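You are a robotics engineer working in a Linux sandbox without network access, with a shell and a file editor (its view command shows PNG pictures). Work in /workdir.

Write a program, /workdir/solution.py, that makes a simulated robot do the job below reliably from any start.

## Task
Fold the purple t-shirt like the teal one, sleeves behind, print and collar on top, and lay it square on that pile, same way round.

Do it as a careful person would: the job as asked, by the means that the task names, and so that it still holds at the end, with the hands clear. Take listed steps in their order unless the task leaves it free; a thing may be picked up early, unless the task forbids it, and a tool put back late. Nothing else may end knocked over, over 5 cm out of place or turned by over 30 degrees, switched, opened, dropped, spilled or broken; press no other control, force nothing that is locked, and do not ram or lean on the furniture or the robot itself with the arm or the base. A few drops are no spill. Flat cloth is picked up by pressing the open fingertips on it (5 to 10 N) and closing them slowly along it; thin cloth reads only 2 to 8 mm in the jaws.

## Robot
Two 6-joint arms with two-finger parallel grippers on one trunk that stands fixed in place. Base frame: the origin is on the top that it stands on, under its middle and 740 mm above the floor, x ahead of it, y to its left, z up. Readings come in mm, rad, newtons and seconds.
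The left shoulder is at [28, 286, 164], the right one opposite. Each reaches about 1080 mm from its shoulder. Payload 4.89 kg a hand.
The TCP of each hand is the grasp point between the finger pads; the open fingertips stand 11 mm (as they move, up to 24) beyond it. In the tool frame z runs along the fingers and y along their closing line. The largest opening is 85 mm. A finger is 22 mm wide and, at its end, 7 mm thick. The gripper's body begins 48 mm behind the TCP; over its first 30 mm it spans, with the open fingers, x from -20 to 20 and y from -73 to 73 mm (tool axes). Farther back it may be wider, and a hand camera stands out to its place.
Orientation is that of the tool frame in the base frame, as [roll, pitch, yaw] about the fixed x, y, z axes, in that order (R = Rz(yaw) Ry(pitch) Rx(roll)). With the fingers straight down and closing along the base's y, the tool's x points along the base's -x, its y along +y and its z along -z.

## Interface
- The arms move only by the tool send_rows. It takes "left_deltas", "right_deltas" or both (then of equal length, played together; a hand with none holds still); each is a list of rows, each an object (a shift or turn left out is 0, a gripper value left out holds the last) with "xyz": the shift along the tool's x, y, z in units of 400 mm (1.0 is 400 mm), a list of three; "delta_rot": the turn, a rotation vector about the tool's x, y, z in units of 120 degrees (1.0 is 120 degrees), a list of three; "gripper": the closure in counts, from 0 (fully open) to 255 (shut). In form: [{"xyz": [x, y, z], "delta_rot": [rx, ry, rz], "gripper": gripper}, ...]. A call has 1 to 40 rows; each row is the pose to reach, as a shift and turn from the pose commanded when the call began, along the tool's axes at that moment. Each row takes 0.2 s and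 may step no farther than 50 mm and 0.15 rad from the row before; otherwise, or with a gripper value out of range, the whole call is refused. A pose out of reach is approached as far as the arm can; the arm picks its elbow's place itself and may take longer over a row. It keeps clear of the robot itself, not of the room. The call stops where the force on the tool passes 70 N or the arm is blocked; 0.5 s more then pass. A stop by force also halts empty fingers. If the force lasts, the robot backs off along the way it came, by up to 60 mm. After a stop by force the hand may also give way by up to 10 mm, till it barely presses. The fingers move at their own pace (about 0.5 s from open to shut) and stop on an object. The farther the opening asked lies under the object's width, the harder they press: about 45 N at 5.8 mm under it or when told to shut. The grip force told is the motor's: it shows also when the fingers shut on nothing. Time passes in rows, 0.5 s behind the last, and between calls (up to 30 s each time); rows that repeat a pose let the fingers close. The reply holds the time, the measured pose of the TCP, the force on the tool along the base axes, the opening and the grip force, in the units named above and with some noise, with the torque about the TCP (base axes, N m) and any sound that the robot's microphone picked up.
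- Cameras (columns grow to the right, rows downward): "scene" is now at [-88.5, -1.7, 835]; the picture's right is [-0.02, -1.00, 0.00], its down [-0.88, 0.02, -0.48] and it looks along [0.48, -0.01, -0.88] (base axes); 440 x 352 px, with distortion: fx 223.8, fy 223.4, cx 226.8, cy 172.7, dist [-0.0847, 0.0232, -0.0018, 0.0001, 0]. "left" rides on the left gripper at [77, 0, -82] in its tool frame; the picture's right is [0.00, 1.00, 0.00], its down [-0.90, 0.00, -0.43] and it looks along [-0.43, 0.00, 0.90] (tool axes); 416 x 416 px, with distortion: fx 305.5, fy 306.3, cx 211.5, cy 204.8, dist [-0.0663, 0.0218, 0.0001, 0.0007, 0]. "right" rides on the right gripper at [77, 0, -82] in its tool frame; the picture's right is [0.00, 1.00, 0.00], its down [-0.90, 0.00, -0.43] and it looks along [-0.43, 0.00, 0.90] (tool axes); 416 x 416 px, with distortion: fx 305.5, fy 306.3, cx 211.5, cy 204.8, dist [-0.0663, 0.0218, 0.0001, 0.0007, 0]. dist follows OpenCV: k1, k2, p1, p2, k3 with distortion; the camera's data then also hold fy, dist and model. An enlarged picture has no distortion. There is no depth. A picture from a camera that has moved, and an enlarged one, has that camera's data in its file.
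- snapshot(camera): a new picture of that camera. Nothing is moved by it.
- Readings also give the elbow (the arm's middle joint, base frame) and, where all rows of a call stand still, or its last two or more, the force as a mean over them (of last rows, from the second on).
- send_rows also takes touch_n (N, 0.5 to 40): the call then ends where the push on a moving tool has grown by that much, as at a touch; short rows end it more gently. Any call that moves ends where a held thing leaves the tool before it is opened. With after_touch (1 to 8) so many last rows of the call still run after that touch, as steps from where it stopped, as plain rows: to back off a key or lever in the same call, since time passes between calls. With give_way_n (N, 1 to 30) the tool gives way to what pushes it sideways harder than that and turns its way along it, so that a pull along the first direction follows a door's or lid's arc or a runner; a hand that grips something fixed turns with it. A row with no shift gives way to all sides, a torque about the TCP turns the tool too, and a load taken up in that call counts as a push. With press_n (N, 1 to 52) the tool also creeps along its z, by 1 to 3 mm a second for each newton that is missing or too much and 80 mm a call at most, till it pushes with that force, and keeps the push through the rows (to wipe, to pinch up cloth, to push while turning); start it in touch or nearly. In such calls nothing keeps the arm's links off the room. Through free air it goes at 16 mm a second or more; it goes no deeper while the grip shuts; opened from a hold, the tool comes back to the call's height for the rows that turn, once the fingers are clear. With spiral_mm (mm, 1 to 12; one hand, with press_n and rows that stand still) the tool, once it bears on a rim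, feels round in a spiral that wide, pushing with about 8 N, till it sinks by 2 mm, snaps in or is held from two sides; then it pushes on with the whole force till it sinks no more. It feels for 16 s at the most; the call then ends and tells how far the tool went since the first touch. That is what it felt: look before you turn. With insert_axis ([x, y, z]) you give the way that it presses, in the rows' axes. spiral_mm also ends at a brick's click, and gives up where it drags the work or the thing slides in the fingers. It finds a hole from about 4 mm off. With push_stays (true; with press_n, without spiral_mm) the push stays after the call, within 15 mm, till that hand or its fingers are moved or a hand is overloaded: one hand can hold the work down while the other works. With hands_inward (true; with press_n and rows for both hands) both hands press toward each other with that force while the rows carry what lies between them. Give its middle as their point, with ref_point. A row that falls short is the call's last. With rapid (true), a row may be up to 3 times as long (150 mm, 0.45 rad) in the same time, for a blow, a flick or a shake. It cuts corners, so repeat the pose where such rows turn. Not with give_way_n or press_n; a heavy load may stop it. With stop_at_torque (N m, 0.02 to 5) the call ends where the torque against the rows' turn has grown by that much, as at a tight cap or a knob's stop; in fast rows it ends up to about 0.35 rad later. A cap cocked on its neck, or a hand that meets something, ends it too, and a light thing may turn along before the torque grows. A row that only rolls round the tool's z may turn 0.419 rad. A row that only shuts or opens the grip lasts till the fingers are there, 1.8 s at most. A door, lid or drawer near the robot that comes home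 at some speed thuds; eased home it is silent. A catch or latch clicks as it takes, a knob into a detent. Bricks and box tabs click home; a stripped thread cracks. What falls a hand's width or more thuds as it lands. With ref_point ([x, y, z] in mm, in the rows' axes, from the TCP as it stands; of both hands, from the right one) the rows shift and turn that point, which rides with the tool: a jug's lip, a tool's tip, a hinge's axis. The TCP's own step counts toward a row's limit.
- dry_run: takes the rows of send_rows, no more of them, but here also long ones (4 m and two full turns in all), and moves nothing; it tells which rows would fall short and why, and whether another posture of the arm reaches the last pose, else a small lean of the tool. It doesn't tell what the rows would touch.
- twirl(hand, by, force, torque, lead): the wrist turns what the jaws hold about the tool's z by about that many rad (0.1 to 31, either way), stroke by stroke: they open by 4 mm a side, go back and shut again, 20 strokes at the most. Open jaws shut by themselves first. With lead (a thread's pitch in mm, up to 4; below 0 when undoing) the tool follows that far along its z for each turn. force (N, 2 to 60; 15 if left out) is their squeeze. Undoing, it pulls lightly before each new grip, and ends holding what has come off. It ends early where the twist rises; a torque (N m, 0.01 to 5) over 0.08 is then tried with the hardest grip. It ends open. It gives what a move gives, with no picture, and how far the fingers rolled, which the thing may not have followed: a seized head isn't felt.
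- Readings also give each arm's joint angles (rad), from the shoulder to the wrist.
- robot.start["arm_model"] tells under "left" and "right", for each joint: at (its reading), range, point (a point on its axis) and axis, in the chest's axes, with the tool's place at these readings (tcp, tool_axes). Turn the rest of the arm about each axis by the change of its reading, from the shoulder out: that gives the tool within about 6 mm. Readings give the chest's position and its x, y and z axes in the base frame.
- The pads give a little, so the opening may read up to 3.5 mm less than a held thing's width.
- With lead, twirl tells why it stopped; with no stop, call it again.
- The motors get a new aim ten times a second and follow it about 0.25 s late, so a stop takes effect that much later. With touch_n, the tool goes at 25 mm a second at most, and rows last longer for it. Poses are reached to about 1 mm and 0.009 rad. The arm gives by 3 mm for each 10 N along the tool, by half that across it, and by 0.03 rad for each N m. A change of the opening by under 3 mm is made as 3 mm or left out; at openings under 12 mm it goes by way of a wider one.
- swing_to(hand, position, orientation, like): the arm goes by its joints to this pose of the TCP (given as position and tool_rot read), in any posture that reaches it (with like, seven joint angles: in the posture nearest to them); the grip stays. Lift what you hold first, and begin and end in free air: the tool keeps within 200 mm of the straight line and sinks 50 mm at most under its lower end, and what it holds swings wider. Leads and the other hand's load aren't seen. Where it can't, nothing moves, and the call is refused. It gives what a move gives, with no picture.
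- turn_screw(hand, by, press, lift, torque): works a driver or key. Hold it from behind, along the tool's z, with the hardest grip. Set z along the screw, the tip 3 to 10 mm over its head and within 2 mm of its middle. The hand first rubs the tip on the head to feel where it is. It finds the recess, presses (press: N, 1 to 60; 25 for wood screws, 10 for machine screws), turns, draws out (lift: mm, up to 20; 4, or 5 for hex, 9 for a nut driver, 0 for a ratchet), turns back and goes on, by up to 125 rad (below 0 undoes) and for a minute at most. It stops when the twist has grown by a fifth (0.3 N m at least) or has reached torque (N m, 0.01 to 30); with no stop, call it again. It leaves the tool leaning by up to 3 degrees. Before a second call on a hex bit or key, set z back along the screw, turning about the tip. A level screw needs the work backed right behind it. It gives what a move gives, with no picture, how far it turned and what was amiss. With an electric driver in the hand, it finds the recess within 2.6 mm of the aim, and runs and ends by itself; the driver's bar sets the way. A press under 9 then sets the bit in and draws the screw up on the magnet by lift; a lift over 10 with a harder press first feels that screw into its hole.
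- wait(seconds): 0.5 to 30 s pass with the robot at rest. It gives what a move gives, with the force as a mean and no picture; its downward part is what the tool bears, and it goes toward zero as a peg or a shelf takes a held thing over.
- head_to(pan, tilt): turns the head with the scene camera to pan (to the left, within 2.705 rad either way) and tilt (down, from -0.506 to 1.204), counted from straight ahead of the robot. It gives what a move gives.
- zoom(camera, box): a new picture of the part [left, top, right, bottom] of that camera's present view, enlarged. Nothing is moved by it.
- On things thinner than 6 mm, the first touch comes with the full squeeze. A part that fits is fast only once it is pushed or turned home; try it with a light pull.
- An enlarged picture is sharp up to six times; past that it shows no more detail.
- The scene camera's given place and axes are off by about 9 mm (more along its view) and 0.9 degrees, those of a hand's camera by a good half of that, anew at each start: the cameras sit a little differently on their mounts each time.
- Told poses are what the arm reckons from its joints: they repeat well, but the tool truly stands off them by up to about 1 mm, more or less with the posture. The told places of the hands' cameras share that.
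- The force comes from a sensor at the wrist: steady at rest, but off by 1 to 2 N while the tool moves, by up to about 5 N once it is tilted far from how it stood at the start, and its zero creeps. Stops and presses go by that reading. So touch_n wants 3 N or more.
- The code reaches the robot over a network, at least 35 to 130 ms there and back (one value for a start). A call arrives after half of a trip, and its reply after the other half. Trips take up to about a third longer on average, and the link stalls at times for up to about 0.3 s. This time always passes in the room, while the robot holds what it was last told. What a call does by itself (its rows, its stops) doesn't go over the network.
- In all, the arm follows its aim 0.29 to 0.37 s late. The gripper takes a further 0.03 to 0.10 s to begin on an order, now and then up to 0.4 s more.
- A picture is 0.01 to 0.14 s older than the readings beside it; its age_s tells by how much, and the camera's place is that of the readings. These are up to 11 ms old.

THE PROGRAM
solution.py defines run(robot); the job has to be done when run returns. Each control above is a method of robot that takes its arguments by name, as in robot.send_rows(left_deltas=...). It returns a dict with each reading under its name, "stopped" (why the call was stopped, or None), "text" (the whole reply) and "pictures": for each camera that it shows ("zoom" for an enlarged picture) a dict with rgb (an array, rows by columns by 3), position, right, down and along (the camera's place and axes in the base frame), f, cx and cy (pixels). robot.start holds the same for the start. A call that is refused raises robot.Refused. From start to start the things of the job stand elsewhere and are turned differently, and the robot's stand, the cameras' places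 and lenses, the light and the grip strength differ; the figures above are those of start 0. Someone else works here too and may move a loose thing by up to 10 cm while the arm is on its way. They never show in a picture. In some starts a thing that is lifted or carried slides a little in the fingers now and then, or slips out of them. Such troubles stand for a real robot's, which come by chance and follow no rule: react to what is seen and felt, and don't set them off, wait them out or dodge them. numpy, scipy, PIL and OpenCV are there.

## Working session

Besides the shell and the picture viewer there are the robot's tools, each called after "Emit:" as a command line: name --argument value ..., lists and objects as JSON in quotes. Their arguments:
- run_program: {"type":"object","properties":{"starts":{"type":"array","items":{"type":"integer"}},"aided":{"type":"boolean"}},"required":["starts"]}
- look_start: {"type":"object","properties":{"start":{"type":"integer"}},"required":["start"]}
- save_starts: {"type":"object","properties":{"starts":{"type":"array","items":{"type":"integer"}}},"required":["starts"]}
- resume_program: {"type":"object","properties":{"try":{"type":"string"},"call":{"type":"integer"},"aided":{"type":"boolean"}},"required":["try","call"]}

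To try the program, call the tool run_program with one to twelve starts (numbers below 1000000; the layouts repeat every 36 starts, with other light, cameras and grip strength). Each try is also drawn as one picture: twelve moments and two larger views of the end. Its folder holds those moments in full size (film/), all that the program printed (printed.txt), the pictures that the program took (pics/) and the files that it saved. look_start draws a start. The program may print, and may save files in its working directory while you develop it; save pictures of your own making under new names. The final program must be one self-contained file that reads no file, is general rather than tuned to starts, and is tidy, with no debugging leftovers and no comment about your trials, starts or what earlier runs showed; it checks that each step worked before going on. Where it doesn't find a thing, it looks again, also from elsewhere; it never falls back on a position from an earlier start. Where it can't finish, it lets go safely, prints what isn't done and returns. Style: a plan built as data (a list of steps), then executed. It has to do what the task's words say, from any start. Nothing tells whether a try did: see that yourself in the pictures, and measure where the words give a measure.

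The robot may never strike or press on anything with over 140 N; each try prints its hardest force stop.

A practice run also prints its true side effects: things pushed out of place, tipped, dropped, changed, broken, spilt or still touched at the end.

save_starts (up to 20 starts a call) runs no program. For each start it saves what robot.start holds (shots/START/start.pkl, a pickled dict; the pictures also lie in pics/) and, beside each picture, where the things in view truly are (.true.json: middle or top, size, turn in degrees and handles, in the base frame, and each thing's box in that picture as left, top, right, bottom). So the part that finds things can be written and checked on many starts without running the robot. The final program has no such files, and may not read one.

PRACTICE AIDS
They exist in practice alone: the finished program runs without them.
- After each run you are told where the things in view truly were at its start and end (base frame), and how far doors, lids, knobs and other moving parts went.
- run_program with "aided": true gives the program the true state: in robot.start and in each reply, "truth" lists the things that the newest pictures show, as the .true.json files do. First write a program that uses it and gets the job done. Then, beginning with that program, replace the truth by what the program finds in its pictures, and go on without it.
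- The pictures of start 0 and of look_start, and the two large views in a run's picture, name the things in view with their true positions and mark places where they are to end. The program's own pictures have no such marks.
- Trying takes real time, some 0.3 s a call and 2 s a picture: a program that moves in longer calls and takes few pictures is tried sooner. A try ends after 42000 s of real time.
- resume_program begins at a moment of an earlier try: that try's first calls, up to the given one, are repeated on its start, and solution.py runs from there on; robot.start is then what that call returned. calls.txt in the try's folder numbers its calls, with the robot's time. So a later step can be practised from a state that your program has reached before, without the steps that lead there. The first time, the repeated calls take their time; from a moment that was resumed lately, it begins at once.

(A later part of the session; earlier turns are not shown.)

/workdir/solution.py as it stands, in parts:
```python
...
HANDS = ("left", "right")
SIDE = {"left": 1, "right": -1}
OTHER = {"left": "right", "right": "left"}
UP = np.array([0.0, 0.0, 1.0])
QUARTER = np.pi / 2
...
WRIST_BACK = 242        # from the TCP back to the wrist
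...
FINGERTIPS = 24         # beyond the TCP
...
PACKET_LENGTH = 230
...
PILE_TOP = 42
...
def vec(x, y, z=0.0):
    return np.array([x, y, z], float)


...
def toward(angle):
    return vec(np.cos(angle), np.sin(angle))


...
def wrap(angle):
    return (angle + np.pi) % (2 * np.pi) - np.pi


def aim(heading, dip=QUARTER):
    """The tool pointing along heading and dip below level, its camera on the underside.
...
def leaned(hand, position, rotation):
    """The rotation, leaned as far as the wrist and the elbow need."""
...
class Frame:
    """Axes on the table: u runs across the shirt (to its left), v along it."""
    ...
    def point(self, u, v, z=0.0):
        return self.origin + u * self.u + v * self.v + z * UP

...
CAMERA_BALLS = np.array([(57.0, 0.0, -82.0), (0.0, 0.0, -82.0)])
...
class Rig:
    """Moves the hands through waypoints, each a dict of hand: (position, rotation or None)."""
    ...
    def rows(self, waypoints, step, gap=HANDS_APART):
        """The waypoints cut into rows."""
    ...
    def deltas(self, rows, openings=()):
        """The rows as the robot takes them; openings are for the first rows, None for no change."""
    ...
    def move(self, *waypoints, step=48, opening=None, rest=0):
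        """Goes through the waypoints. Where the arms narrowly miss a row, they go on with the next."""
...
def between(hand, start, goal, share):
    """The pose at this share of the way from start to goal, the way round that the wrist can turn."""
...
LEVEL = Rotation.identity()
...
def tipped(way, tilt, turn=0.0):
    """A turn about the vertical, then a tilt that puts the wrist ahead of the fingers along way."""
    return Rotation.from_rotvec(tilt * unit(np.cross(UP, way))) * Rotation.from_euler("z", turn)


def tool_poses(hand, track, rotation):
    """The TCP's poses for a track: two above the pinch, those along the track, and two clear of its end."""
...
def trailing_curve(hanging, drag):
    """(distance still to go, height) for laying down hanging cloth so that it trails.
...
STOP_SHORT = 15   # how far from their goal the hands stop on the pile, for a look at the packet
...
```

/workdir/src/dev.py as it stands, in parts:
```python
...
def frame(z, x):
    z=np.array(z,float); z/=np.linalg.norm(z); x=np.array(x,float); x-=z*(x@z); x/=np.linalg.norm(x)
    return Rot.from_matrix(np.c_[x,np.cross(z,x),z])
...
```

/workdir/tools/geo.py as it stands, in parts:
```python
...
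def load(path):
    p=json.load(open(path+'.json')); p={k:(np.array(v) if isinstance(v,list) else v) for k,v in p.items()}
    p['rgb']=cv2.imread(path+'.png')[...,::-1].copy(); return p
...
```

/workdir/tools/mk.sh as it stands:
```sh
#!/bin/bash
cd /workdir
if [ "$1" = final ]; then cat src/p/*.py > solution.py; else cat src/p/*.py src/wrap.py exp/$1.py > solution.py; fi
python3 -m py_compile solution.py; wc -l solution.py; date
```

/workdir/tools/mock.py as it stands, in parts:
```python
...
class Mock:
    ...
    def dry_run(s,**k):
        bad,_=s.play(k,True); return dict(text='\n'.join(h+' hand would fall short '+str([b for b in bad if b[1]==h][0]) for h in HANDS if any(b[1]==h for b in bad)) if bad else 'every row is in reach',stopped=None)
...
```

```bash
cd /workdir; grep '^   dry' runs/037_start32/log.txt | cut -c1-260; sed -n 100,122p runs/037_start32/calls.txt; nproc; python3 - <<'E'
import pickle
s=pickle.load(open('/workdir/shots/32/start.pkl','rb'))
print(s['arm_model']['left'])
E
```

```text
   dry: right hand would fall short: row 11 (row 11: the arm would meet the robot's body; short by 5.0 mm and 0.0 rad; another posture of the arm reaches the last pose)
   dry: left hand would fall short: row 21, 22, 23, 24, 25, 26, 27, 28, 29 (row 21: the arm would meet the robot's body; short by 43.0 mm and 0.105 rad; no clear posture reaches the last pose from here; it does with th
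   dry: left hand would fall short: row 20, 21, 24, 25, 26, 27, 28, 29, 30, 31 (row 20: the arm would meet the other arm; short by 9.0 mm and 0.017 rad; another posture of the arm reaches the last pose) | right hand woul
   dry: left hand would fall short: row 21, 24, 25 (row 21: the arm would meet the robot's body; short by 49.0 mm and 0.14 rad; another posture of the arm reaches the last pose) | right hand would fall short: row 18, 19,
   dry: left hand would fall short: row 22, 23, 24, 25, 26, 27, 28, 29, 30, 31 (row 22: the arm would meet the robot's body; short by 27.0 mm and 0.07 rad; no clear posture reaches the last pose from here; it does with
   dry: left hand would fall short: row 25, 26, 27, 28, 29, 30, 31 (row 25: the arm would meet the robot's body; short by 46.0 mm and 0.105 rad; another posture of the arm reaches the last pose) | right hand would fall s
   dry: left hand would fall short: row 22, 23, 24, 25, 26, 27, 28, 29, 30 (row 22: the arm would meet the robot's body; short by 38.0 mm and 0.122 rad; no clear posture reaches the last pose from here; it does with th
100 186.2 s dry_run
101 187.5 s dry_run
102 190.9 s dry_run
103 197.1 s dry_run
104 210.9 s dry_run
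105 241.0 s dry_run
106 241.1 s dry_run
107 245.2 s send_rows
108 247.5 s send_rows
109 251.4 s send_rows
110 254.0 s send_rows
111 254.1 s zoom
112 254.2 s zoom
113 258.0 s send_rows
114 262.0 s send_rows
115 262.1 s zoom
116 263.1 s send_rows
117 264.8 s send_rows
118 268.1 s send_rows
119 268.1 s zoom
120 268.3 s zoom
121 268.5 s dry_run
122 271.4 s send_rows
2
{'at': [0.40474, 0.25412, 0.0, 1.35193, 1.6064, 1.57062, 0.40439], 'range': [[-2.96706, 2.96706], [-1.65806, 1.95477], [0.0, 0.0], [0.03491, 2.86234], [-1.15192, 4.76475], [-2.96706, 2.96706], [-3.05433, 3.05433]], 'point': [[60.0, 420.0, 0.0], [5.7, 293.1, 0.0], [5.7, 293.1, 0.0], [155.4, 371.5, 411.4], [515.6, 217.2, 397.6], [465.6, 100.5, 397.6], [557.5, 61.1, 297.6]], 'axis': [[0.0, 0.0, -1.0], [0.3938, 0.9192, 0.0], [0.0, 0.0, 0.0], [0.3938, 0.9192, 0.0], [-0.3938, -0.9192, 0.0], [0.9192, -0.3938, 0.0003], [-0.0003, 0.0002, 1.0]], 'slides': [False, False, False, False, False, False, False], 'tcp': [557.5, 61.1, 155.6], 'tool_axes': [[-1.0, 0.0002, -0.0003], [0.0002, 1.0, -0.0002], [0.0003, -0.0002, -1.0]]}
```

View /workdir/runs/037_start32/film.png

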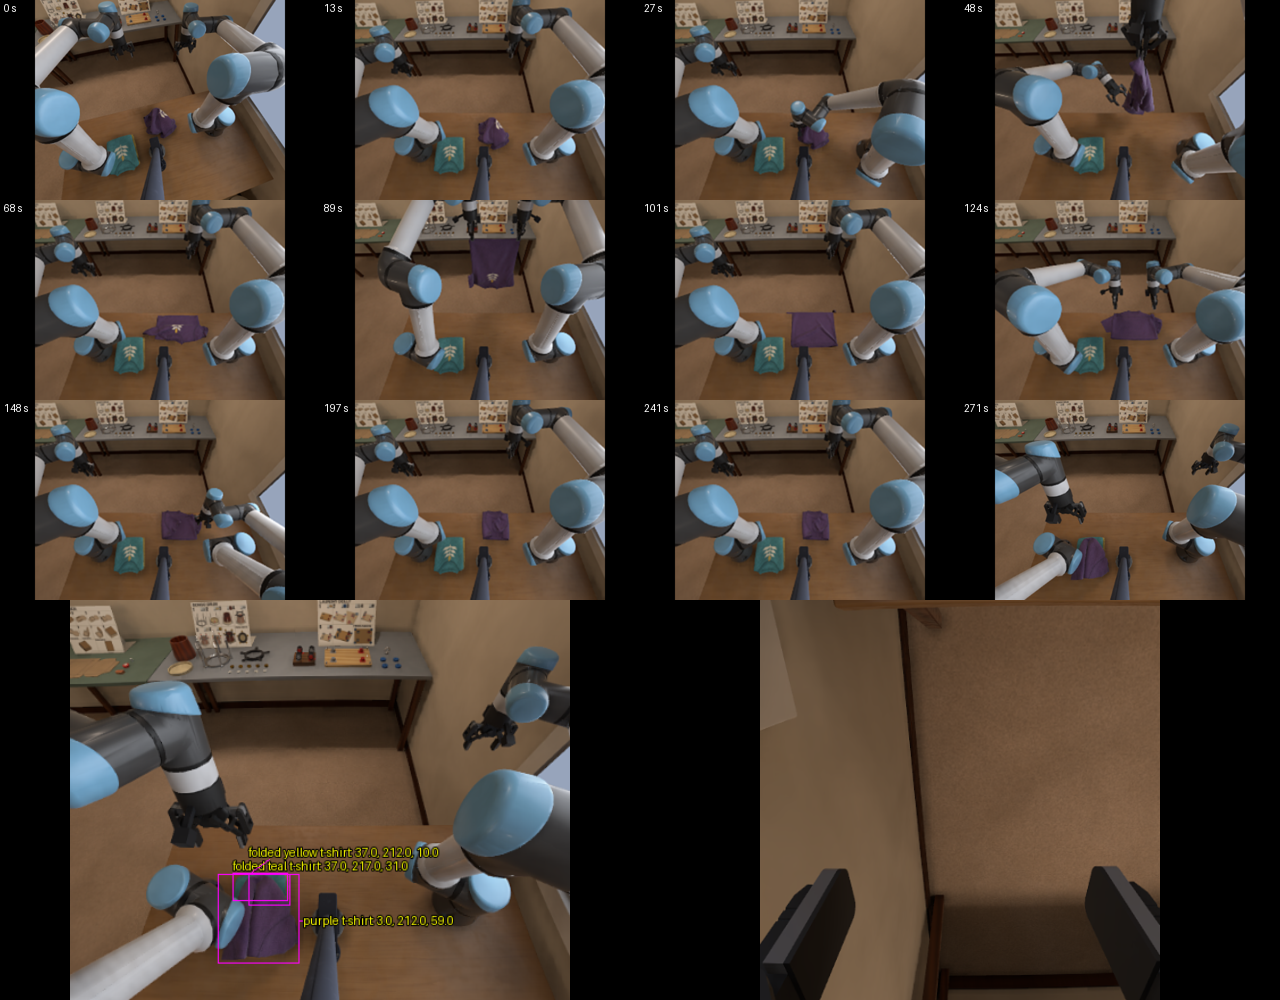

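```bash
cd /workdir; cat > exp/s1.py <<'E'

import pickle, time
def make_route(side, frame, pile, slope=0.0, drag=25, over=30):
    hanging, pull = PACKET_LENGTH - 25, STOP_SHORT
    curve = [(hanging + over, hanging + 50)] + trailing_curve(hanging, drag)[1:]
    def route(hand, style):
        gap, swing, first_tilt, last_tilt = style
        u = side[hand] * gap
        lifting = (11 + slope * u, 12), (50, 130 - slope * u), (110, hanging + 115 - slope * u)
        track = [(frame.point(u, v, z), LEVEL) for v, z in lifting]
        for ahead, height in curve + [(-pull, 0)]:
            share = min(height / hanging, 1)
            tilt = last_tilt + share * (first_tilt - last_tilt)
            v = PACKET_LENGTH / 2 - hanging + STOP_SHORT + ahead - 20 * (tilt - last_tilt)
            along = slope * (pile.v - share * (pile.v + UP)) - pile.u
            aside = -np.sign(pile.origin[1]) * swing * min(share / 0.3, 1)
            track.append((pile.point(0, v, PILE_TOP + 12 + height) + u * along,
                          tipped(toward(pile.angle + np.pi + aside), tilt,
                                 wrap(pile.angle + np.pi - frame.angle) + aside)))
        return track
    return route
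FRAME=Frame(vec(132,-80),0.0); PILEF=Frame(vec(38,216),-3.05); SD={'left':1,'right':-1}
def run(robot):
    rig=Rig(robot); res=[]; t0=time.time()
    route=make_route(SD,FRAME,PILEF,drag=10,over=12)
    for hand in HANDS:
        rig.move({OTHER[hand]:(vec(480,495*SIDE[OTHER[hand]],400),aim(0)), hand:(vec(300,-80+66*SIDE[hand],330),aim(-1.0*SIDE[hand]))},opening=5)
        for gap,swing,(t1,t2),heading,slant in itertools.product((66,50),(-0.45,0,0.45,0.9),((-0.3,0),(0,0),(0.3,0.3),(0.6,0.6),(0.9,0.6),(1.2,0.6),(1.2,0.9),(1.45,1.0)),(QUARTER,-QUARTER),(0,0.3,-0.3)):
            if hand=='right' and (t1<0.6 or swing<0): continue
            style=(gap,swing,t1,t2); rot=aim(heading,QUARTER+slant)
            wps=[{hand:p} for p in tool_poses(hand,route(hand,style),rot)][5:]
            try: rows=rig.rows(wps,step=48,gap=0)
            except OutOfReach: continue
            k=-(-len(rows)//40); sub=rows[k-1::k]
            try: txt=robot.dry_run(**rig.deltas(sub))['text']
            except robot.Refused as e: txt='short refused '+str(e)
            res.append(dict(hand=hand,style=style,heading=heading,slant=slant,ok='short' not in txt,txt=txt,pos=[r[hand][0] for r in sub]))
            if len(res)%50==0: pickle.dump(res,open('res.pkl','wb'))
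        print(hand,len(res),sum(r['ok'] for r in res if r['hand']==hand),time.time()-t0)
    pickle.dump(res,open('res.pkl','wb'))
E
tools/mk.sh final >/dev/null; cp solution.py /tmp/final_hf.py; cat src/p/*.py exp/s1.py > solution.py; python3 -m py_compile solution.py
```

```text
(no output)
```

Emit:
run_program --starts '[32]' --aided true

```text
start 32: the program ran to its end; ended at 116 s after 433 calls; force stops 0; side effects: none; picture: runs/038_start32/film.png
truly, at the start (base frame, mm): purple t-shirt middle [179.0, -66.0, 24.0], its own corners (two of the hem, then the upper outer ends) [[206.0, -53.0, 1.0], [182.0, -46.0, 1.0], [136.0, -99.0, 1.0], [178.0, 16.0, 7.0]], the middle of its top edge [191.0, -126.0, 10.0], 23% lying open
truly, at the end (base frame, mm): purple t-shirt middle [179.0, -66.0, 24.0], its own corners (two of the hem, then the upper outer ends) [[206.0, -53.0, 1.0], [182.0, -46.0, 1.0], [136.0, -99.0, 1.0], [178.0, 16.0, 7.0]], the middle of its top edge [191.0, -126.0, 10.0], 23% lying open
left 272 77 198.8786437511444
right 431 22 291.0315110683441
```

```bash
cd /workdir; cat > tools/s1.py <<'E'
import pickle,sys,re,numpy as np
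from collections import Counter
R=pickle.load(open(sys.argv[1],'rb'))
for h in('left','right'):
    print(h)
    for r in R:
        if r['hand']==h and r['ok']: print('  ',r['style'],round(r['heading'],1),r['slant'])
    c=Counter(re.search(r'row \d+: ([^;]*)',r['txt']).group(1) if re.search(r'row \d+: ([^;]*)',r['txt']) else r['txt'][:60] for r in R if r['hand']==h and not r['ok']); print(c)
E
python3 tools/s1.py runs/038_start32/res.pkl
```

```text
left
   (66, -0.45, -0.3, 0) -1.6 0
   (66, -0.45, 0, 0) -1.6 0
   (66, 0, -0.3, 0) 1.6 0
   (66, 0, -0.3, 0) 1.6 -0.3
   (66, 0, -0.3, 0) -1.6 0
   (66, 0, -0.3, 0) -1.6 0.3
   (66, 0, 0, 0) 1.6 0
   (66, 0, 0, 0) 1.6 -0.3
   (66, 0, 0, 0) -1.6 0
   (66, 0, 0, 0) -1.6 0.3
   (66, 0.45, -0.3, 0) 1.6 0
   (66, 0.45, -0.3, 0) 1.6 -0.3
   (66, 0.45, -0.3, 0) -1.6 0
   (66, 0.45, -0.3, 0) -1.6 0.3
   (66, 0.45, 0, 0) 1.6 0
   (66, 0.45, 0, 0) 1.6 -0.3
   (66, 0.45, 0, 0) -1.6 0
   (66, 0.45, 0, 0) -1.6 0.3
   (66, 0.9, -0.3, 0) 1.6 0
   (66, 0.9, -0.3, 0) 1.6 -0.3
   (66, 0.9, -0.3, 0) -1.6 0
   (66, 0.9, -0.3, 0) -1.6 0.3
   (66, 0.9, 0, 0) 1.6 0
   (66, 0.9, 0, 0) 1.6 -0.3
   (66, 0.9, 0, 0) -1.6 0
   (66, 0.9, 0, 0) -1.6 0.3
   (66, 0.9, 1.2, 0.6) 1.6 -0.3
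   (66, 0.9, 1.2, 0.6) -1.6 0.3
   (66, 0.9, 1.2, 0.9) 1.6 -0.3
   (66, 0.9, 1.2, 0.9) -1.6 0.3
   (66, 0.9, 1.45, 1.0) 1.6 -0.3
   (66, 0.9, 1.45, 1.0) -1.6 0.3
   (50, -0.45, -0.3, 0) -1.6 0
   (50, -0.45, -0.3, 0) -1.6 0.3
   (50, -0.45, 0, 0) 1.6 0
   (50, -0.45, 0, 0) -1.6 0
   (50, 0, -0.3, 0) 1.6 0
   (50, 0, -0.3, 0) -1.6 0
   (50, 0, -0.3, 0) -1.6 0.3
   (50, 0, 0, 0) 1.6 0
   (50, 0, 0, 0) 1.6 -0.3
   (50, 0, 0, 0) -1.6 0
   (50, 0, 0, 0) -1.6 0.3
   (50, 0.45, -0.3, 0) 1.6 0
   (50, 0.45, -0.3, 0) 1.6 -0.3
   (50, 0.45, -0.3, 0) -1.6 0
   (50, 0.45, -0.3, 0) -1.6 0.3
   (50, 0.45, 0, 0) 1.6 0
   (50, 0.45, 0, 0) 1.6 -0.3
   (50, 0.45, 0, 0) -1.6 0
   (50, 0.45, 0, 0) -1.6 0.3
   (50, 0.45, 0.3, 0.3) 1.6 -0.3
   (50, 0.45, 0.3, 0.3) -1.6 0.3
   (50, 0.45, 0.6, 0.6) 1.6 -0.3
   (50, 0.45, 0.6, 0.6) -1.6 0.3
   (50, 0.45, 0.9, 0.6) 1.6 -0.3
   (50, 0.45, 0.9, 0.6) -1.6 0.3
   (50, 0.9, -0.3, 0) 1.6 0
   (50, 0.9, -0.3, 0) 1.6 -0.3
   (50, 0.9, -0.3, 0) -1.6 0
   (50, 0.9, -0.3, 0) -1.6 0.3
   (50, 0.9, 0, 0) 1.6 0
   (50, 0.9, 0, 0) 1.6 -0.3
   (50, 0.9, 0, 0) -1.6 0
   (50, 0.9, 0, 0) -1.6 0.3
   (50, 0.9, 0.3, 0.3) 1.6 -0.3
   (50, 0.9, 0.3, 0.3) -1.6 0.3
   (50, 0.9, 0.6, 0.6) 1.6 -0.3
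   (50, 0.9, 0.6, 0.6) -1.6 0.3
   (50, 0.9, 0.9, 0.6) 1.6 -0.3
   (50, 0.9, 0.9, 0.6) -1.6 0.3
   (50, 0.9, 1.2, 0.6) 1.6 -0.3
   (50, 0.9, 1.2, 0.6) -1.6 0.3
   (50, 0.9, 1.2, 0.9) 1.6 -0.3
   (50, 0.9, 1.2, 0.9) -1.6 0.3
   (50, 0.9, 1.45, 1.0) 1.6 -0.3
   (50, 0.9, 1.45, 1.0) -1.6 0.3
Counter({"the arm would meet the robot's body": 191, "the arm can't take that pose from this posture": 3, 'joint 6 at its end (1 is at the shoulder)': 1})
right
   (66, 0, 0.6, 0.6) 1.6 -0.3
   (66, 0, 0.6, 0.6) -1.6 0.3
   (66, 0, 0.9, 0.6) 1.6 -0.3
   (66, 0, 0.9, 0.6) -1.6 0.3
   (66, 0, 1.2, 0.6) 1.6 -0.3
   (66, 0, 1.2, 0.6) -1.6 0.3
   (66, 0, 1.2, 0.9) 1.6 -0.3
   (66, 0, 1.2, 0.9) -1.6 0.3
   (66, 0, 1.45, 1.0) 1.6 -0.3
   (66, 0.45, 0.6, 0.6) 1.6 0
   (66, 0.45, 0.9, 0.6) 1.6 0
   (66, 0.45, 1.2, 0.6) 1.6 0
   (66, 0.45, 1.2, 0.9) 1.6 0
   (66, 0.45, 1.45, 1.0) 1.6 0
   (66, 0.45, 1.45, 1.0) -1.6 0
   (50, 0, 0.6, 0.6) 1.6 -0.3
   (50, 0, 0.9, 0.6) 1.6 -0.3
   (50, 0, 1.2, 0.6) 1.6 -0.3
   (50, 0, 1.2, 0.9) 1.6 -0.3
   (50, 0, 1.45, 1.0) 1.6 -0.3
   (50, 0.45, 1.2, 0.9) 1.6 0
   (50, 0.45, 1.45, 1.0) 1.6 0
Counter({'the arm would meet the other arm': 83, "the arm would meet the robot's body": 46, 'joint 6 at its end (1 is at the shoulder)': 8})
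```

```bash
cd /workdir; cat > tools/s2.py <<'E'
import pickle,sys,numpy as np,itertools
g={'__name__':'x'}; exec(open('/workdir/solution.py').read(),g); globals().update({k:v for k,v in g.items() if not k.startswith('__')})
R=pickle.load(open('/workdir/runs/038_start32/res.pkl','rb'))
route=make_route(SD,FRAME,PILEF,drag=10,over=12)
T={h:[] for h in HANDS}
balls=np.vstack([np.linspace(FINGERTIPS * UP, -WRIST_BACK * UP, 8), CAMERA_BALLS])
for r in R:
    if r['ok'] or (r['hand']=='right' and 'other arm' in r['txt']):
        h=r['hand']; P=tool_poses(h,route(h,r['style']),aim(r['heading'],QUARTER+r['slant']))
        P=[(p,leaned(h,p,q)) for p,q in P]
        D=[]
        for a,b in zip(P,P[1:]):
            for s in (0,.33,.66): D.append(between(h,a,b,s))
        lean=max((leaned(h,p,q).inv()*q).magnitude() for p,q in tool_poses(h,route(h,r['style']),aim(r['heading'],QUARTER+r['slant']))[:-2])
        T[h].append((r,np.array([p+q.apply(balls) for p,q in D]),lean))
out=[]
for (a,A,la),(b,B,lb) in itertools.product(T['left'],T['right']):
    d=np.linalg.norm(A[:,:,None]-B[:,None],axis=-1).min((1,2))
    out.append((d.min(),d.argmin()/3,a['style'],round(a['heading'],1),a['slant'],round(la,2),b['style'],round(b['heading'],1),b['slant'],round(lb,2),b['ok']))
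out.sort(key=lambda o:-o[0])
print(len(out),sum(o[0]>90 for o in out),sum(o[0]>90 and o[-1] for o in out))
for o in out[:25]: print(round(o[0]),round(o[1],1),*o[2:])
print()
for o in [o for o in out if o[-1]][:25]: print(round(o[0]),round(o[1],1),*o[2:])
pickle.dump(out,open('/tmp/pairs.pkl','wb'))
E
python3 tools/s2.py
```

```text
8085 0 0
83 7.0 (66, 0.45, -0.3, 0) -1.6 0.3 0.9 (66, 0, 1.45, 1.0) 1.6 -0.3 0.21 True
83 5.0 (66, 0.9, -0.3, 0) -1.6 0.3 0.9 (66, 0, 1.45, 1.0) 1.6 -0.3 0.21 True
83 7.3 (66, 0, -0.3, 0) -1.6 0.3 0.79 (66, 0, 1.45, 1.0) 1.6 -0.3 0.21 True
82 5.0 (66, 0, -0.3, 0) -1.6 0 0.9 (66, 0.45, 1.45, 1.0) 1.6 0 0.09 True
82 5.0 (66, 0.9, 0, 0) -1.6 0.3 0.9 (66, 0, 1.45, 1.0) 1.6 -0.3 0.21 True
82 5.0 (66, -0.45, -0.3, 0) -1.6 0 0.9 (66, 0.45, 1.45, 1.0) 1.6 0 0.09 True
82 5.0 (66, -0.45, -0.3, 0) -1.6 0 0.9 (66, 0, 1.45, 1.0) 1.6 -0.3 0.21 True
82 5.0 (66, -0.45, -0.3, 0) -1.6 0 0.9 (66, 0, 1.45, 1.0) -1.6 0.3 0.21 False
80 7.3 (66, 0.45, -0.3, 0) -1.6 0.3 0.9 (66, 0, 1.2, 0.9) 1.6 -0.3 0.21 True
80 5.3 (66, 0, -0.3, 0) -1.6 0 0.9 (66, 0, 1.45, 1.0) 1.6 -0.3 0.21 True
80 5.3 (66, 0, -0.3, 0) -1.6 0 0.9 (66, 0, 1.45, 1.0) -1.6 0.3 0.21 False
80 7.7 (66, 0, -0.3, 0) -1.6 0.3 0.79 (66, 0, 1.2, 0.9) 1.6 -0.3 0.21 True
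80 5.0 (66, 0.45, 0, 0) -1.6 0.3 0.87 (66, 0, 1.45, 1.0) 1.6 -0.3 0.21 True
79 8.0 (66, 0.45, -0.3, 0) -1.6 0.3 0.9 (66, 0, 1.2, 0.6) 1.6 -0.3 0.21 True
79 5.3 (50, 0.9, -0.3, 0) -1.6 0.3 0.9 (66, 0, 1.45, 1.0) 1.6 -0.3 0.21 True
78 8.3 (66, 0, -0.3, 0) -1.6 0.3 0.79 (66, 0, 1.2, 0.6) 1.6 -0.3 0.21 True
78 7.0 (50, 0.9, 0.6, 0.6) -1.6 0.3 0.22 (66, 0, 1.45, 1.0) 1.6 -0.3 0.21 True
78 5.0 (66, 0.45, -0.3, 0) -1.6 0 0.9 (66, 0.45, 1.45, 1.0) 1.6 0 0.09 True
78 7.0 (50, 0.45, -0.3, 0) -1.6 0.3 0.9 (66, 0, 1.45, 1.0) 1.6 -0.3 0.21 True
78 7.3 (50, 0, -0.3, 0) -1.6 0.3 0.72 (66, 0, 1.45, 1.0) 1.6 -0.3 0.21 True
78 5.0 (50, 0, -0.3, 0) -1.6 0 0.9 (66, 0.45, 1.45, 1.0) 1.6 0 0.09 True
78 5.0 (50, 0.45, -0.3, 0) -1.6 0 0.9 (66, 0.45, 1.45, 1.0) 1.6 0 0.09 True
78 5.0 (50, -0.45, -0.3, 0) -1.6 0 0.9 (66, 0.45, 1.45, 1.0) 1.6 0 0.09 True
78 5.0 (50, -0.45, -0.3, 0) -1.6 0 0.9 (66, 0, 1.45, 1.0) 1.6 -0.3 0.21 True
78 5.3 (50, 0.9, 0.3, 0.3) -1.6 0.3 0.57 (66, 0, 1.45, 1.0) 1.6 -0.3 0.21 True

83 7.0 (66, 0.45, -0.3, 0) -1.6 0.3 0.9 (66, 0, 1.45, 1.0) 1.6 -0.3 0.21 True
83 5.0 (66, 0.9, -0.3, 0) -1.6 0.3 0.9 (66, 0, 1.45, 1.0) 1.6 -0.3 0.21 True
83 7.3 (66, 0, -0.3, 0) -1.6 0.3 0.79 (66, 0, 1.45, 1.0) 1.6 -0.3 0.21 True
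82 5.0 (66, 0, -0.3, 0) -1.6 0 0.9 (66, 0.45, 1.45, 1.0) 1.6 0 0.09 True
82 5.0 (66, 0.9, 0, 0) -1.6 0.3 0.9 (66, 0, 1.45, 1.0) 1.6 -0.3 0.21 True
82 5.0 (66, -0.45, -0.3, 0) -1.6 0 0.9 (66, 0.45, 1.45, 1.0) 1.6 0 0.09 True
82 5.0 (66, -0.45, -0.3, 0) -1.6 0 0.9 (66, 0, 1.45, 1.0) 1.6 -0.3 0.21 True
80 7.3 (66, 0.45, -0.3, 0) -1.6 0.3 0.9 (66, 0, 1.2, 0.9) 1.6 -0.3 0.21 True
80 5.3 (66, 0, -0.3, 0) -1.6 0 0.9 (66, 0, 1.45, 1.0) 1.6 -0.3 0.21 True
80 7.7 (66, 0, -0.3, 0) -1.6 0.3 0.79 (66, 0, 1.2, 0.9) 1.6 -0.3 0.21 True
80 5.0 (66, 0.45, 0, 0) -1.6 0.3 0.87 (66, 0, 1.45, 1.0) 1.6 -0.3 0.21 True
79 8.0 (66, 0.45, -0.3, 0) -1.6 0.3 0.9 (66, 0, 1.2, 0.6) 1.6 -0.3 0.21 True
79 5.3 (50, 0.9, -0.3, 0) -1.6 0.3 0.9 (66, 0, 1.45, 1.0) 1.6 -0.3 0.21 True
78 8.3 (66, 0, -0.3, 0) -1.6 0.3 0.79 (66, 0, 1.2, 0.6) 1.6 -0.3 0.21 True
78 7.0 (50, 0.9, 0.6, 0.6) -1.6 0.3 0.22 (66, 0, 1.45, 1.0) 1.6 -0.3 0.21 True
78 5.0 (66, 0.45, -0.3, 0) -1.6 0 0.9 (66, 0.45, 1.45, 1.0) 1.6 0 0.09 True
78 7.0 (50, 0.45, -0.3, 0) -1.6 0.3 0.9 (66, 0, 1.45, 1.0) 1.6 -0.3 0.21 True
78 7.3 (50, 0, -0.3, 0) -1.6 0.3 0.72 (66, 0, 1.45, 1.0) 1.6 -0.3 0.21 True
78 5.0 (50, 0, -0.3, 0) -1.6 0 0.9 (66, 0.45, 1.45, 1.0) 1.6 0 0.09 True
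78 5.0 (50, 0.45, -0.3, 0) -1.6 0 0.9 (66, 0.45, 1.45, 1.0) 1.6 0 0.09 True
78 5.0 (50, -0.45, -0.3, 0) -1.6 0 0.9 (66, 0.45, 1.45, 1.0) 1.6 0 0.09 True
78 5.0 (50, -0.45, -0.3, 0) -1.6 0 0.9 (66, 0, 1.45, 1.0) 1.6 -0.3 0.21 True
78 5.3 (50, 0.9, 0.3, 0.3) -1.6 0.3 0.57 (66, 0, 1.45, 1.0) 1.6 -0.3 0.21 True
78 5.0 (50, 0, 0, 0) -1.6 0 0.87 (66, 0.45, 1.45, 1.0) 1.6 0 0.09 True
78 5.0 (50, 0.45, 0, 0) -1.6 0 0.87 (66, 0.45, 1.45, 1.0) 1.6 0 0.09 True
```

```bash
cd /workdir; diff -u <(cat src/p_old13/*.py) <(cat src/p/*.py) | grep -v '^ ' | cut -c1-170 | head -260; for d in runs/033_* runs/032_*; do echo "$d: $(grep -c Could $d/printed.txt) $(tail -1 $d/printed.txt | cut -c1-80)"; done
```

```text
--- /dev/fd/63	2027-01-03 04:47:53.121125621 +0000
+++ /dev/fd/62	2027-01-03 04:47:53.121125621 +0000
@@ -1,11 +1,11 @@
-folded (both sides, then the hem) and turned over onto the pile. Lengths are in mm and angles
-in rad, in the base frame.
+folded (both sides, then the hem; on a shallow table the hem first) and turned over onto the pile.
+Lengths are in mm and angles in rad, in the base frame.
-from collections import namedtuple
+from collections import Counter, namedtuple
@@ -447,7 +447,7 @@
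-        if abs(width - BODY_WIDTH + 10) <= 36 + slack and bulge <= 28 and flare <= 33 + slack:
+        if abs(width - BODY_WIDTH + 10) <= 36 + slack and bulge <= 28 and flare <= 37 + slack:
@@ -471,6 +471,16 @@
+def find_half(outline, angle, folded=()):
+    """For a shirt with its hem folded up: a frame from that fold along the middle line."""
+    frame, corners = hem_corners(outline, angle, rearward=4)
+    flap = (BODY_WIDTH - PACKET_WIDTH) / 2
+    width, depth = length(corners[1] - corners[-1]), frame.local(outline.rim)[1].max()
+    if abs(width + flap * len(folded) - BODY_WIDTH + 8) > 38 or abs(depth - PACKET_LENGTH) > 40:
+        raise Trouble("the fold is not where it should be")
+    return Frame(frame.point(sum(folded) * flap / 2, 0), frame.angle)
+
+
@@ -808,7 +818,8 @@
-                balls = [places + changes.apply(ball) for ball in rotation.apply(CAMERA_BALLS - FINGERTIPS * UP)]
+                offsets = rotation.apply(CAMERA_BALLS - FINGERTIPS * UP)
+                balls = [places + changes.apply(offset) for offset in offsets]
@@ -852,7 +863,7 @@
-        if trials > 250 or not hopeless.isdisjoint(map(id, ways)) or hands_meet(ways):
+        if trials > 700 or not hopeless.isdisjoint(map(id, ways)) or hands_meet(ways):
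@@ -923,6 +934,7 @@
+SHALLOW = 475     # the sleeves of a spread shirt hang over a table's edge that is nearer than this
@@ -940,13 +952,14 @@
+        self.shallow = False
-        self.outline = self.hem = self.body = None
+        self.outline = self.hem = self.body = self.half = None
@@ -1019,7 +1032,7 @@
-        self.site = choose_site(self.edge, self.pile)
+        self.site, self.shallow = choose_site(self.edge, self.pile), self.edge < SHALLOW
@@ -1171,7 +1184,7 @@
-        hem = vec(min(self.edge - 42, 470) if away else np.clip(self.edge - 320, 270, 330),
+        hem = vec(min(self.edge - 26, 470) if away else np.clip(self.edge - 320, 270, 330),
@@ -1347,34 +1360,44 @@
-    def fold_hem(self):
-        """Folds the hem up over the shoulders, first drawing them onto the table if they overhang."""
-        rig, frame = self.rig, self.body.frame
+    def carry_hem(self, gap, short, sight):
+        """Folds the hem up to that short of the collar, the hands at most gap from the middle line.
+
+        Shoulders that overhang are first drawn onto the table; sight then tells where they came to lie.
+        """
+        frame = self.body.frame
-        top = 80 + 1.15 * drag
+        top = np.interp(drag, (0, 120, 180), (80, 218, 246))
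-            tilt, inside = style
-            u, end = self.side[hand] * SIDE_GAP, collar - 45 + inside
-            start = frame.point(u, frame.local(self.body.corners[self.side[hand]])[1] + inside, 7)
+            (tilt, inside), side = style, self.side[hand]
+            u, v = frame.local(self.body.corners[side])
+            start = frame.point(side * np.clip(side * u - 16, SIDE_GAP, gap), v + inside, 6)
+            start = self.off_the_pile(start, -side * frame.u, 24)
+            u, end = frame.local(start)[0], collar - short + inside
-            curve = [(inside + 15, top / 2, 0), (inside + 5, top, 0), (end - 230, max(0.85 * top, 150), 0),
-                     (end - 130, 140, 0), (end - 60, 85, 0), (end - 20, 45, 0.6), (end, 20, 1)]
+            curve = [(inside + 15, top / 2, 0), (inside + 5, top, 0),
+                     (max(end - 225, inside + 5), max(0.85 * top, 145), 0),
+                     (end - 130, 135, 0), (end - 60, 83, 0), (end - 20, 44, 0.6), (end, 18, 1)]
-        hold = pick_up(rig, route, styles, frame.angle, 40)
+        hold = pick_up(self.rig, route, styles, frame.angle, 40)
+        self.sleeves = {}
-            middle, collar = self.sight_shoulders(frame, collar)
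+            middle, collar = sight(frame, collar)
+    def fold_hem(self):
+        self.carry_hem(SIDE_GAP, 45, self.sight_shoulders)
+
@@ -1388,6 +1411,53 @@
+    # ---- folding on a shallow table
+
+    def halve(self):
+        self.carry_hem(BODY_WIDTH / 2, 72, self.sight_collar)
+
+    def sight_collar(self, frame, expected):
+        """As sight_shoulders, from the head: hands that are far apart leave the collar in its view."""
+        view = self.rig.look(frame.point(260, expected - 240), frame.point(-260, expected + 80))
+        u, v = frame.local(Outline(view, view.colour("purple"), CLOTH_TOP, "purple shirt").rim)
+        return 0, np.clip(v[np.abs(u) < 75].max(initial=0), expected - 45, expected + 45)
+
+    def check_half(self):
+        self.half = find_half(self.look_at_shirt(8), self.site.angle)
+
+    def fold_flap(self, hand, height):
+        """Folds the halved shirt's side by that hand onto the back. It is short, so one hand does."""
+        side, frame = self.side[hand], self.half
+        self.follow_pile()
+        reach = np.max(side * np.array(rim_span(self.outline, frame, [95.0])))
+        styles = {(tilt, 13 + 5 * self.tries + more): cost + more / 15
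+                  for tilt, cost in FOLDING_TILTS.items() for more in (0, 15, 30, 50)}
+
+        def route(_, style):
+            tilt, inset = style
+            start = self.off_the_pile(frame.point(side * (reach - inset), 95, 6), -side * frame.u, 40)
+            out = side * frame.local(start)[0]
+            crease = PACKET_WIDTH / 2 - 4 + 0.1 * (out - 143)
+            return fold_track(start, frame.point(side * (2 * crease - out), 95, height), tilt)
+
+        hold = pick_up(self.rig, route, styles, frame.angle + QUARTER, 36, [hand])
+        hold.advance()
+        hold.slip_off(24)
+
+    def fold_left_flap(self):
+        self.fold_flap("left", height=16)
+
+    def check_left_flap(self):
+        side = self.side["left"]
+        self.half = find_half(self.look_at_shirt(8), self.site.angle, folded=[side])
+        if (side * self.half.local(self.outline.rim)[0]).max() > 125:
+            raise Trouble("the left side is not folded in")
+
+    def fold_right_flap(self):
+        self.fold_flap("right", height=24)
+
+    # ---- stacking
+
@@ -1405,7 +1475,7 @@
-                return np.clip(STOP_SHORT + 0.55 * excess, 0, STOP_SHORT + 8)
+                return STOP_SHORT + np.clip(4 + 0.55 * excess, -STOP_SHORT, 10)
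@@ -1450,10 +1520,11 @@
+        leniency = self.tries + self.shallow
-            check_neat(self.look_at_shirt(PILE_TOP + 20), self.pile, self.tries)
+            check_neat(self.look_at_shirt(PILE_TOP + 20), self.pile, leniency)
-            check_neat(self.look_down_on_pile(), self.pile, self.tries)
+            check_neat(self.look_down_on_pile(), self.pile, leniency)
@@ -1479,7 +1550,7 @@
-PLAN = [
+SPREADING = [
@@ -1489,24 +1560,40 @@
+]
+SIDES_FIRST = [
+]
+HEM_FIRST = [
+    Step("fold up the hem", Job.halve, [Job.check_spread, Job.check_hem] + AFRESH),
+    Step("see the hem folded up", Job.check_half, AFRESH),
+    Step("fold in the left side", Job.fold_left_flap, [Job.check_half] * 2 + AFRESH),
+    Step("see the left side folded", Job.check_left_flap, [Job.check_half] + AFRESH),
+    Step("fold in the right side", Job.fold_right_flap, [Job.check_left_flap] * 2 + AFRESH),
+]
+STACKING = [
+def plan_for(job):
+    """Sleeves that hang over a shallow table's edge are out of reach till the hem is folded up."""
+    return SPREADING + (HEM_FIRST if job.shallow else SIDES_FIRST) + STACKING
+
+
-    actions = [step.action for step in PLAN]
-    index, failures = 0, [0] * len(PLAN)
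-    while index < len(PLAN):
-        step = PLAN[index]
-        job.tries = min(failures[index], 3)
+    index, failures = 0, Counter()
+    while index < len(plan_for(job)):
+        plan = plan_for(job)
+        step = plan[index]
+        job.tries = min(failures[step.action], 3)
@@ -1514,10 +1601,10 @@
-            if sum(failures) == SETBACKS:
-                print("Not done: " + "; ".join(step.name for step in PLAN[index:]) + ".")
+            if sum(failures.values()) == SETBACKS:
+                print("Not done: " + "; ".join(step.name for step in plan[index:]) + ".")
-            back_to = step.back_to[failures[index] % len(step.back_to)]
-            failures[index] += 1
-            index = actions.index(back_to)
+            back_to = step.back_to[failures[step.action] % len(step.back_to)]
+            failures[step.action] += 1
+            index = [step.action for step in plan].index(back_to)
runs/033_start168: 0 The purple t-shirt lies folded on the pile.
runs/033_start169: 0 The purple t-shirt lies folded on the pile.
runs/033_start170: 0 The purple t-shirt lies folded on the pile.
runs/033_start171: 0 The purple t-shirt lies folded on the pile.
runs/033_start172: 0 The purple t-shirt lies folded on the pile.
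runs/033_start173: 4 Not done: see the hem lie flat; lay it on its face; see it lie face down; see it
runs/033_start174: 0 The purple t-shirt lies folded on the pile.
runs/033_start176: 4 Not done: see it lie spread; fold in the left side; see the left side folded; fo
runs/033_start192: 4 Not done: see the hem lie flat; lay it on its face; see it lie face down; see it
runs/033_start195: 0 The purple t-shirt lies folded on the pile.
runs/033_start198: 1 The purple t-shirt lies folded on the pile.
runs/033_start199: 0 The purple t-shirt lies folded on the pile.
runs/032_start156: 0 The purple t-shirt lies folded on the pile.
runs/032_start157: 0 The purple t-shirt lies folded on the pile.
runs/032_start158: 0 The purple t-shirt lies folded on the pile.
runs/032_start159: 21 Not done: see the hem lie flat; lay it on its face; see it lie face down; see it
runs/032_start160: 0 The purple t-shirt lies folded on the pile.
runs/032_start161: 0 The purple t-shirt lies folded on the pile.
runs/032_start162: 2 The purple t-shirt lies folded on the pile.
runs/032_start163: 0 The purple t-shirt lies folded on the pile.
runs/032_start164: 0 The purple t-shirt lies folded on the pile.
runs/032_start165: 0 The purple t-shirt lies folded on the pile.
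runs/032_start166: 0 The purple t-shirt lies folded on the pile.
runs/032_start167: 0 The purple t-shirt lies folded on the pile.
```

```bash
cd /workdir; for d in 033_start173 033_start192 033_start176 033_start198 032_start159 032_start162; do echo "== $d"; cut -c1-150 runs/$d/printed.txt; done; cat tools/seq.py; cat tools/lies.py
```

```text
== 033_start173
Could not see it lie square, print up: the shirt is not folded square.
Could not see the hem lie flat: the hem does not lie flat.
Could not see the hem lie flat: the shirt has no straight end.
Could not see the hem lie flat: the shirt has no straight end.
Not done: see the hem lie flat; lay it on its face; see it lie face down; see it lie spread; fold in the left side; see the left side folded; fold in 
== 033_start192
Could not see it lie square, print up: the shirt is not folded square.
Could not see the hem lie flat: the shirt has no straight end.
Could not see the hem lie flat: the hem does not lie flat.
Could not see the hem lie flat: the hem does not lie flat.
Not done: see the hem lie flat; lay it on its face; see it lie face down; see it lie spread; fold in the left side; see the left side folded; fold in 
== 033_start176
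Could not see both sides folded: the sides are not folded in.
Could not see the hem lie flat: the hem does not lie flat.
Could not see the hem lie flat: the hem does not lie flat.
Could not see it lie spread: the shirt does not lie spread out.
Not done: see it lie spread; fold in the left side; see the left side folded; fold in the right side; see both sides folded; fold up the hem; see the 
== 033_start198
Could not see the hem lie flat: the hem does not lie flat.
The purple t-shirt lies folded on the pile.
== 032_start159
Could not see it lie square, print up: the shirt does not lie square on the pile.
Could not see the hem lie flat: the hem does not lie flat.
Could not see the hem lie flat: the shirt has no straight end.
Could not see it lie face down: the shirt lies face up, so the hands have to swap sleeves.
Could not see the hem lie flat: the hem does not lie flat.
Could not see the hem lie flat: the shirt has no straight end.
Could not see the hem lie flat: the hem does not lie flat.
Could not lift the shirt: the cloth slipped out of the left hand.
Could not see it lie face down: the shirt lies face up, so the hands have to swap sleeves.
Could not see the hem lie flat: the hem does not lie flat.
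Could not lift the shirt: a move fell short (out of reach).
Could not see the hem lie flat: the hem does not lie flat.
Could not see the hem lie flat: the hem does not lie flat.
Could not see the hem lie flat: the hem does not lie flat.
Could not see it lie face down: the shirt lies face up, so the hands have to swap sleeves.
Could not see the hem lie flat: the hem does not lie flat.
Could not see the hem lie flat: the shirt has no straight end.
Could not see the hem lie flat: the shirt has no straight end.
Could not see the hem lie flat: the hem does not lie flat.
Could not see the hem lie flat: the hem does not lie flat.
Could not see the hem lie flat: the shirt has no straight end.
Not done: see the hem lie flat; lay it on its face; see it lie face down; see it lie spread; fold in the left side; see the left side folded; fold in 
== 032_start162
Could not see the hem lie flat: the shirt has no straight end.
Could not see the hem lie flat: the shirt has no straight end.
The purple t-shirt lies folded on the pile.
import sys; sys.path.insert(0,'/workdir/tools')
from end import *
# seq.py RUN starts [n]: the first pass, step by step, from above (one row a start)
rows=[]; N=int(sys.argv[3]) if len(sys.argv)>3 else 6
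for n in sys.argv[2].split(','):
    run=sys.argv[1]
    if ':' in n: run,n=n.split(':')
    L=pics(f'/workdir/runs/{run}_start{n}'); err=error(L); Z=[p for p in L if 'zoom' in p['name']]
    num=lambda p:int(p['name'].split('_')[0])
    close=[(a,b) for a,b in zip(Z[4:],Z[5:]) if num(a)+1==num(b) and a['f']<470 and P['View'](b,err).colour('purple').mean()>0.1]
    keep=[]
    for a,b in close:
        if keep and num(b)-num(keep[-1][1])<=4: continue
        keep.append((a,b))
    edge=P['find_table_edge'](P['View'](Z[4],err)); A=[]
    for a,b in keep[1:N+1]:
        v=P['View'](b,err); o=P['Outline'](v,v.colour('purple'),8,'s'); c=(o.cells.min(0)+o.cells.max(0))/2
        h=250 if np.ptp(o.cells,axis=0).max()>330 else 170
        F=P['Frame'](c,0.0); cell=h/133.
        im=orth(a,err,F,8,(h,h),cell)[:266,:266]; im2=orth(b,err,F,8,(h,h),cell)[:266,:266]; k=cv2.erode((im2.sum(-1)>0).astype(np.uint8),np.ones((3,3)))>0; im[k]=im2[k]; im=im.copy()
        cv2.putText(im,f"{n} {b['name'][:-5]} e{edge:.0f}",(3,14),0,0.45,(255,255,0),1); A.append(im)
    A+=[A[0]*0]*(N-len(A)); rows.append(np.hstack(A))
cv2.imwrite('/workdir/view/b.png',np.vstack(rows)[...,::-1])
import sys; sys.path.insert(0,'/workdir/tools')
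from end import *
# lies.py RUN start cols: every close look at the lying shirt, from above
d=f'/workdir/runs/{sys.argv[1]}_start{sys.argv[2]}'; m=int(sys.argv[3]) if len(sys.argv)>3 else 5
lo,hi=(int(a) for a in sys.argv[4].split(':')) if len(sys.argv)>4 else (0,10**6)
L=pics(d); err=error(L); A=[]; F=P['Frame'](P['vec'](230,-20),0.0)
for a,b in zip(L,L[1:]):
    if 'zoom' in a['name'] and 'zoom' in b['name'] and int(a['name'].split('_')[0])+1==int(b['name'].split('_')[0]) and a['f']<470 and lo<=int(a['name'].split('_')[0])<=hi:
        v=P['View'](b,err)
        if v.colour('purple').mean()<0.08: continue
        im=orth(a,err,F,5,(380,230),2.4); im2=orth(b,err,F,5,(380,230),2.4); k=im2.sum(-1)>0; k=cv2.erode(k.astype(np.uint8),np.ones((3,3)))>0; im[k]=im2[k]
        cv2.putText(im,b['name'],(3,14),0,0.45,(255,255,0),1); A.append(im)
A+=[A[0]*0]*(-len(A)%m)
cv2.imwrite('/workdir/view/b.png',np.vstack([np.hstack(A[i:i+m]) for i in range(0,len(A),m)])[...,::-1])
```

```bash
cd /workdir; for d in runs/035_* runs/036_* runs/037_* runs/034_*; do echo "== $d: $(grep '^!!' $d/log.txt 2>/dev/null | cut -c4-90 | tr '\n' ';')"; done
```

```text
== runs/035_start12: lay_face_down OutOfReach('the hands cannot get at the cloth');lay_face_down OutOfReach('the hands cannot get at the cloth');lay_face_down OutOfReach('the hands cannot get at the cloth');
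== runs/035_start13: lay_face_down OutOfReach('the hands cannot get at the cloth');lay_face_down OutOfReach('the hands cannot get at the cloth');lay_face_down OutOfReach('the hands cannot get at the cloth');
== runs/035_start140: check_hem Trouble('the hem does not lie flat');check_hem Trouble('the hem does not lie flat');check_hem Trouble('the hem does not lie flat');
== runs/035_start15: lay_face_down OutOfReach('the hands cannot get at the cloth');lay_face_down OutOfReach('the hands cannot get at the cloth');lay_face_down OutOfReach('the hands cannot get at the cloth');
== runs/035_start2: short_right Trouble("something is in the fingers' way");short_right Trouble("something is in the fingers' way");short_right Trouble("something is in the fingers' way");
== runs/035_start29: short_right Trouble("something is in the fingers' way");short_right Trouble("something is in the fingers' way");short_right Trouble("something is in the fingers' way");
== runs/035_start32: short_left Trouble('a move fell short (stopped in row 13 (left hand): the force on the ;short_left Trouble('a move fell short (stopped in row 3 (right hand): the force on the ;short_left Trouble('a move fell short (stopped in row 3 (left hand): the force on the t;
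== runs/035_start38: short_left Trouble('a move fell short (out of reach)');short_left Trouble('a move fell short (stopped in row 3 (left hand): the force on the t;short_left Trouble('a move fell short (stopped in row 3 (left hand): the force on the t;
== runs/035_start48: lay_face_down OutOfReach('the hands cannot get at the cloth');lay_face_down OutOfReach('the hands cannot get at the cloth');lay_face_down OutOfReach('the hands cannot get at the cloth');
== runs/035_start49: lay_face_down OutOfReach('the hands cannot get at the cloth');lay_face_down OutOfReach('the hands cannot get at the cloth');lay_face_down OutOfReach('the hands cannot get at the cloth');
== runs/035_start51: lay_face_down OutOfReach('the hands cannot get at the cloth');lay_face_down OutOfReach('the hands cannot get at the cloth');lay_face_down OutOfReach('the hands cannot get at the cloth');
== runs/035_start65: short_left Trouble('a move fell short (stopped in row 11 (left hand): the force on the ;short_left Trouble('a move fell short (out of reach)');short_left Trouble('a move fell short (stopped in row 3 (left hand): the arm was blocke;
== runs/036_start0: short_right OutOfReach('the hands cannot get at the cloth');short_right OutOfReach('the hands cannot get at the cloth');short_right OutOfReach('the hands cannot get at the cloth');short_right OutOfReach('the hands cannot get at the cloth');
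== runs/036_start104: check_hem Trouble('the hem does not lie flat');check_hem Trouble('the hem does not lie flat');check_hem Trouble('the hem does not lie flat');check_hem Trouble('the hem does not lie flat');
== runs/036_start12: 
== runs/036_start13: 
== runs/036_start15: 
== runs/036_start2: check_pile Trouble('the shirt does not lie square on the pile');
== runs/036_start29: short_right Trouble('a move fell short (out of reach)');short_right Trouble('a move fell short (stopped in row 2 (left hand): the force on the ;short_right Trouble('a move fell short (out of reach)');short_right Trouble('a move fell short (out of reach)');
== runs/036_start32: short_left Trouble('a move fell short (out of reach)');short_left Trouble("something is in the fingers' way");short_left Trouble('a move fell short (out of reach)');short_right OutOfReach('the hands cannot get at the cloth');
== runs/036_start5: fold_wide Trouble('the fingers shut on nothing');
== runs/036_start51: 
== runs/036_start65: short_right Trouble("something is in the fingers' way");short_right Trouble('a move fell short (out of reach)');short_right Trouble('a move fell short (stopped in row 2 (left hand): the force on the ;
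== runs/036_start68: check_hem Trouble('the hem does not lie flat');check_hem Trouble('the hem does not lie flat');check_hem Trouble('the hem does not lie flat');check_hem Trouble('the hem does not lie flat');
== runs/037_start101: check_pile Trouble('the shirt does not lie square on the pile');
== runs/037_start104: check_pile Cap('time cap');
== runs/037_start15: 
== runs/037_start29: 
== runs/037_start32: check_pile Cap('time cap');
== runs/037_start68: check_pile Cap('time cap');
== runs/037_start7: check_left_flap Trouble('the left side is not folded in');check_half Trouble('the fold is not where it should be');lay_face_down Trouble("something is in the fingers' way");
== runs/037_start74: check_pile Trouble('the shirt is not folded square');
== runs/037_start79: check_left_flap Trouble('the left side is not folded in');check_half Trouble('the fold is not where it should be');check_hem Trouble('the shirt has no straight end');
== runs/037_start84: 
== runs/037_start85: halve Trouble('the cloth slipped out of the left hand');check_spread Trouble('the shirt has no straight end');check_hem Trouble('the shirt has no straight end');
== runs/037_start87: 
== runs/034_*: 
```

```bash
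cd /workdir; python3 tools/lies.py 033 173 4; cp view/b.png view/c.png; python3 tools/lies.py 033 192 4; python3 -c "
import cv2,numpy as np
a=cv2.imread('/workdir/view/c.png');b=cv2.imread('/workdir/view/b.png');print(a.shape,b.shape)
cv2.imwrite('/workdir/view/b.png',np.vstack([a,b]))"
```

```text
(768, 1268, 3) (768, 1268, 3)
```

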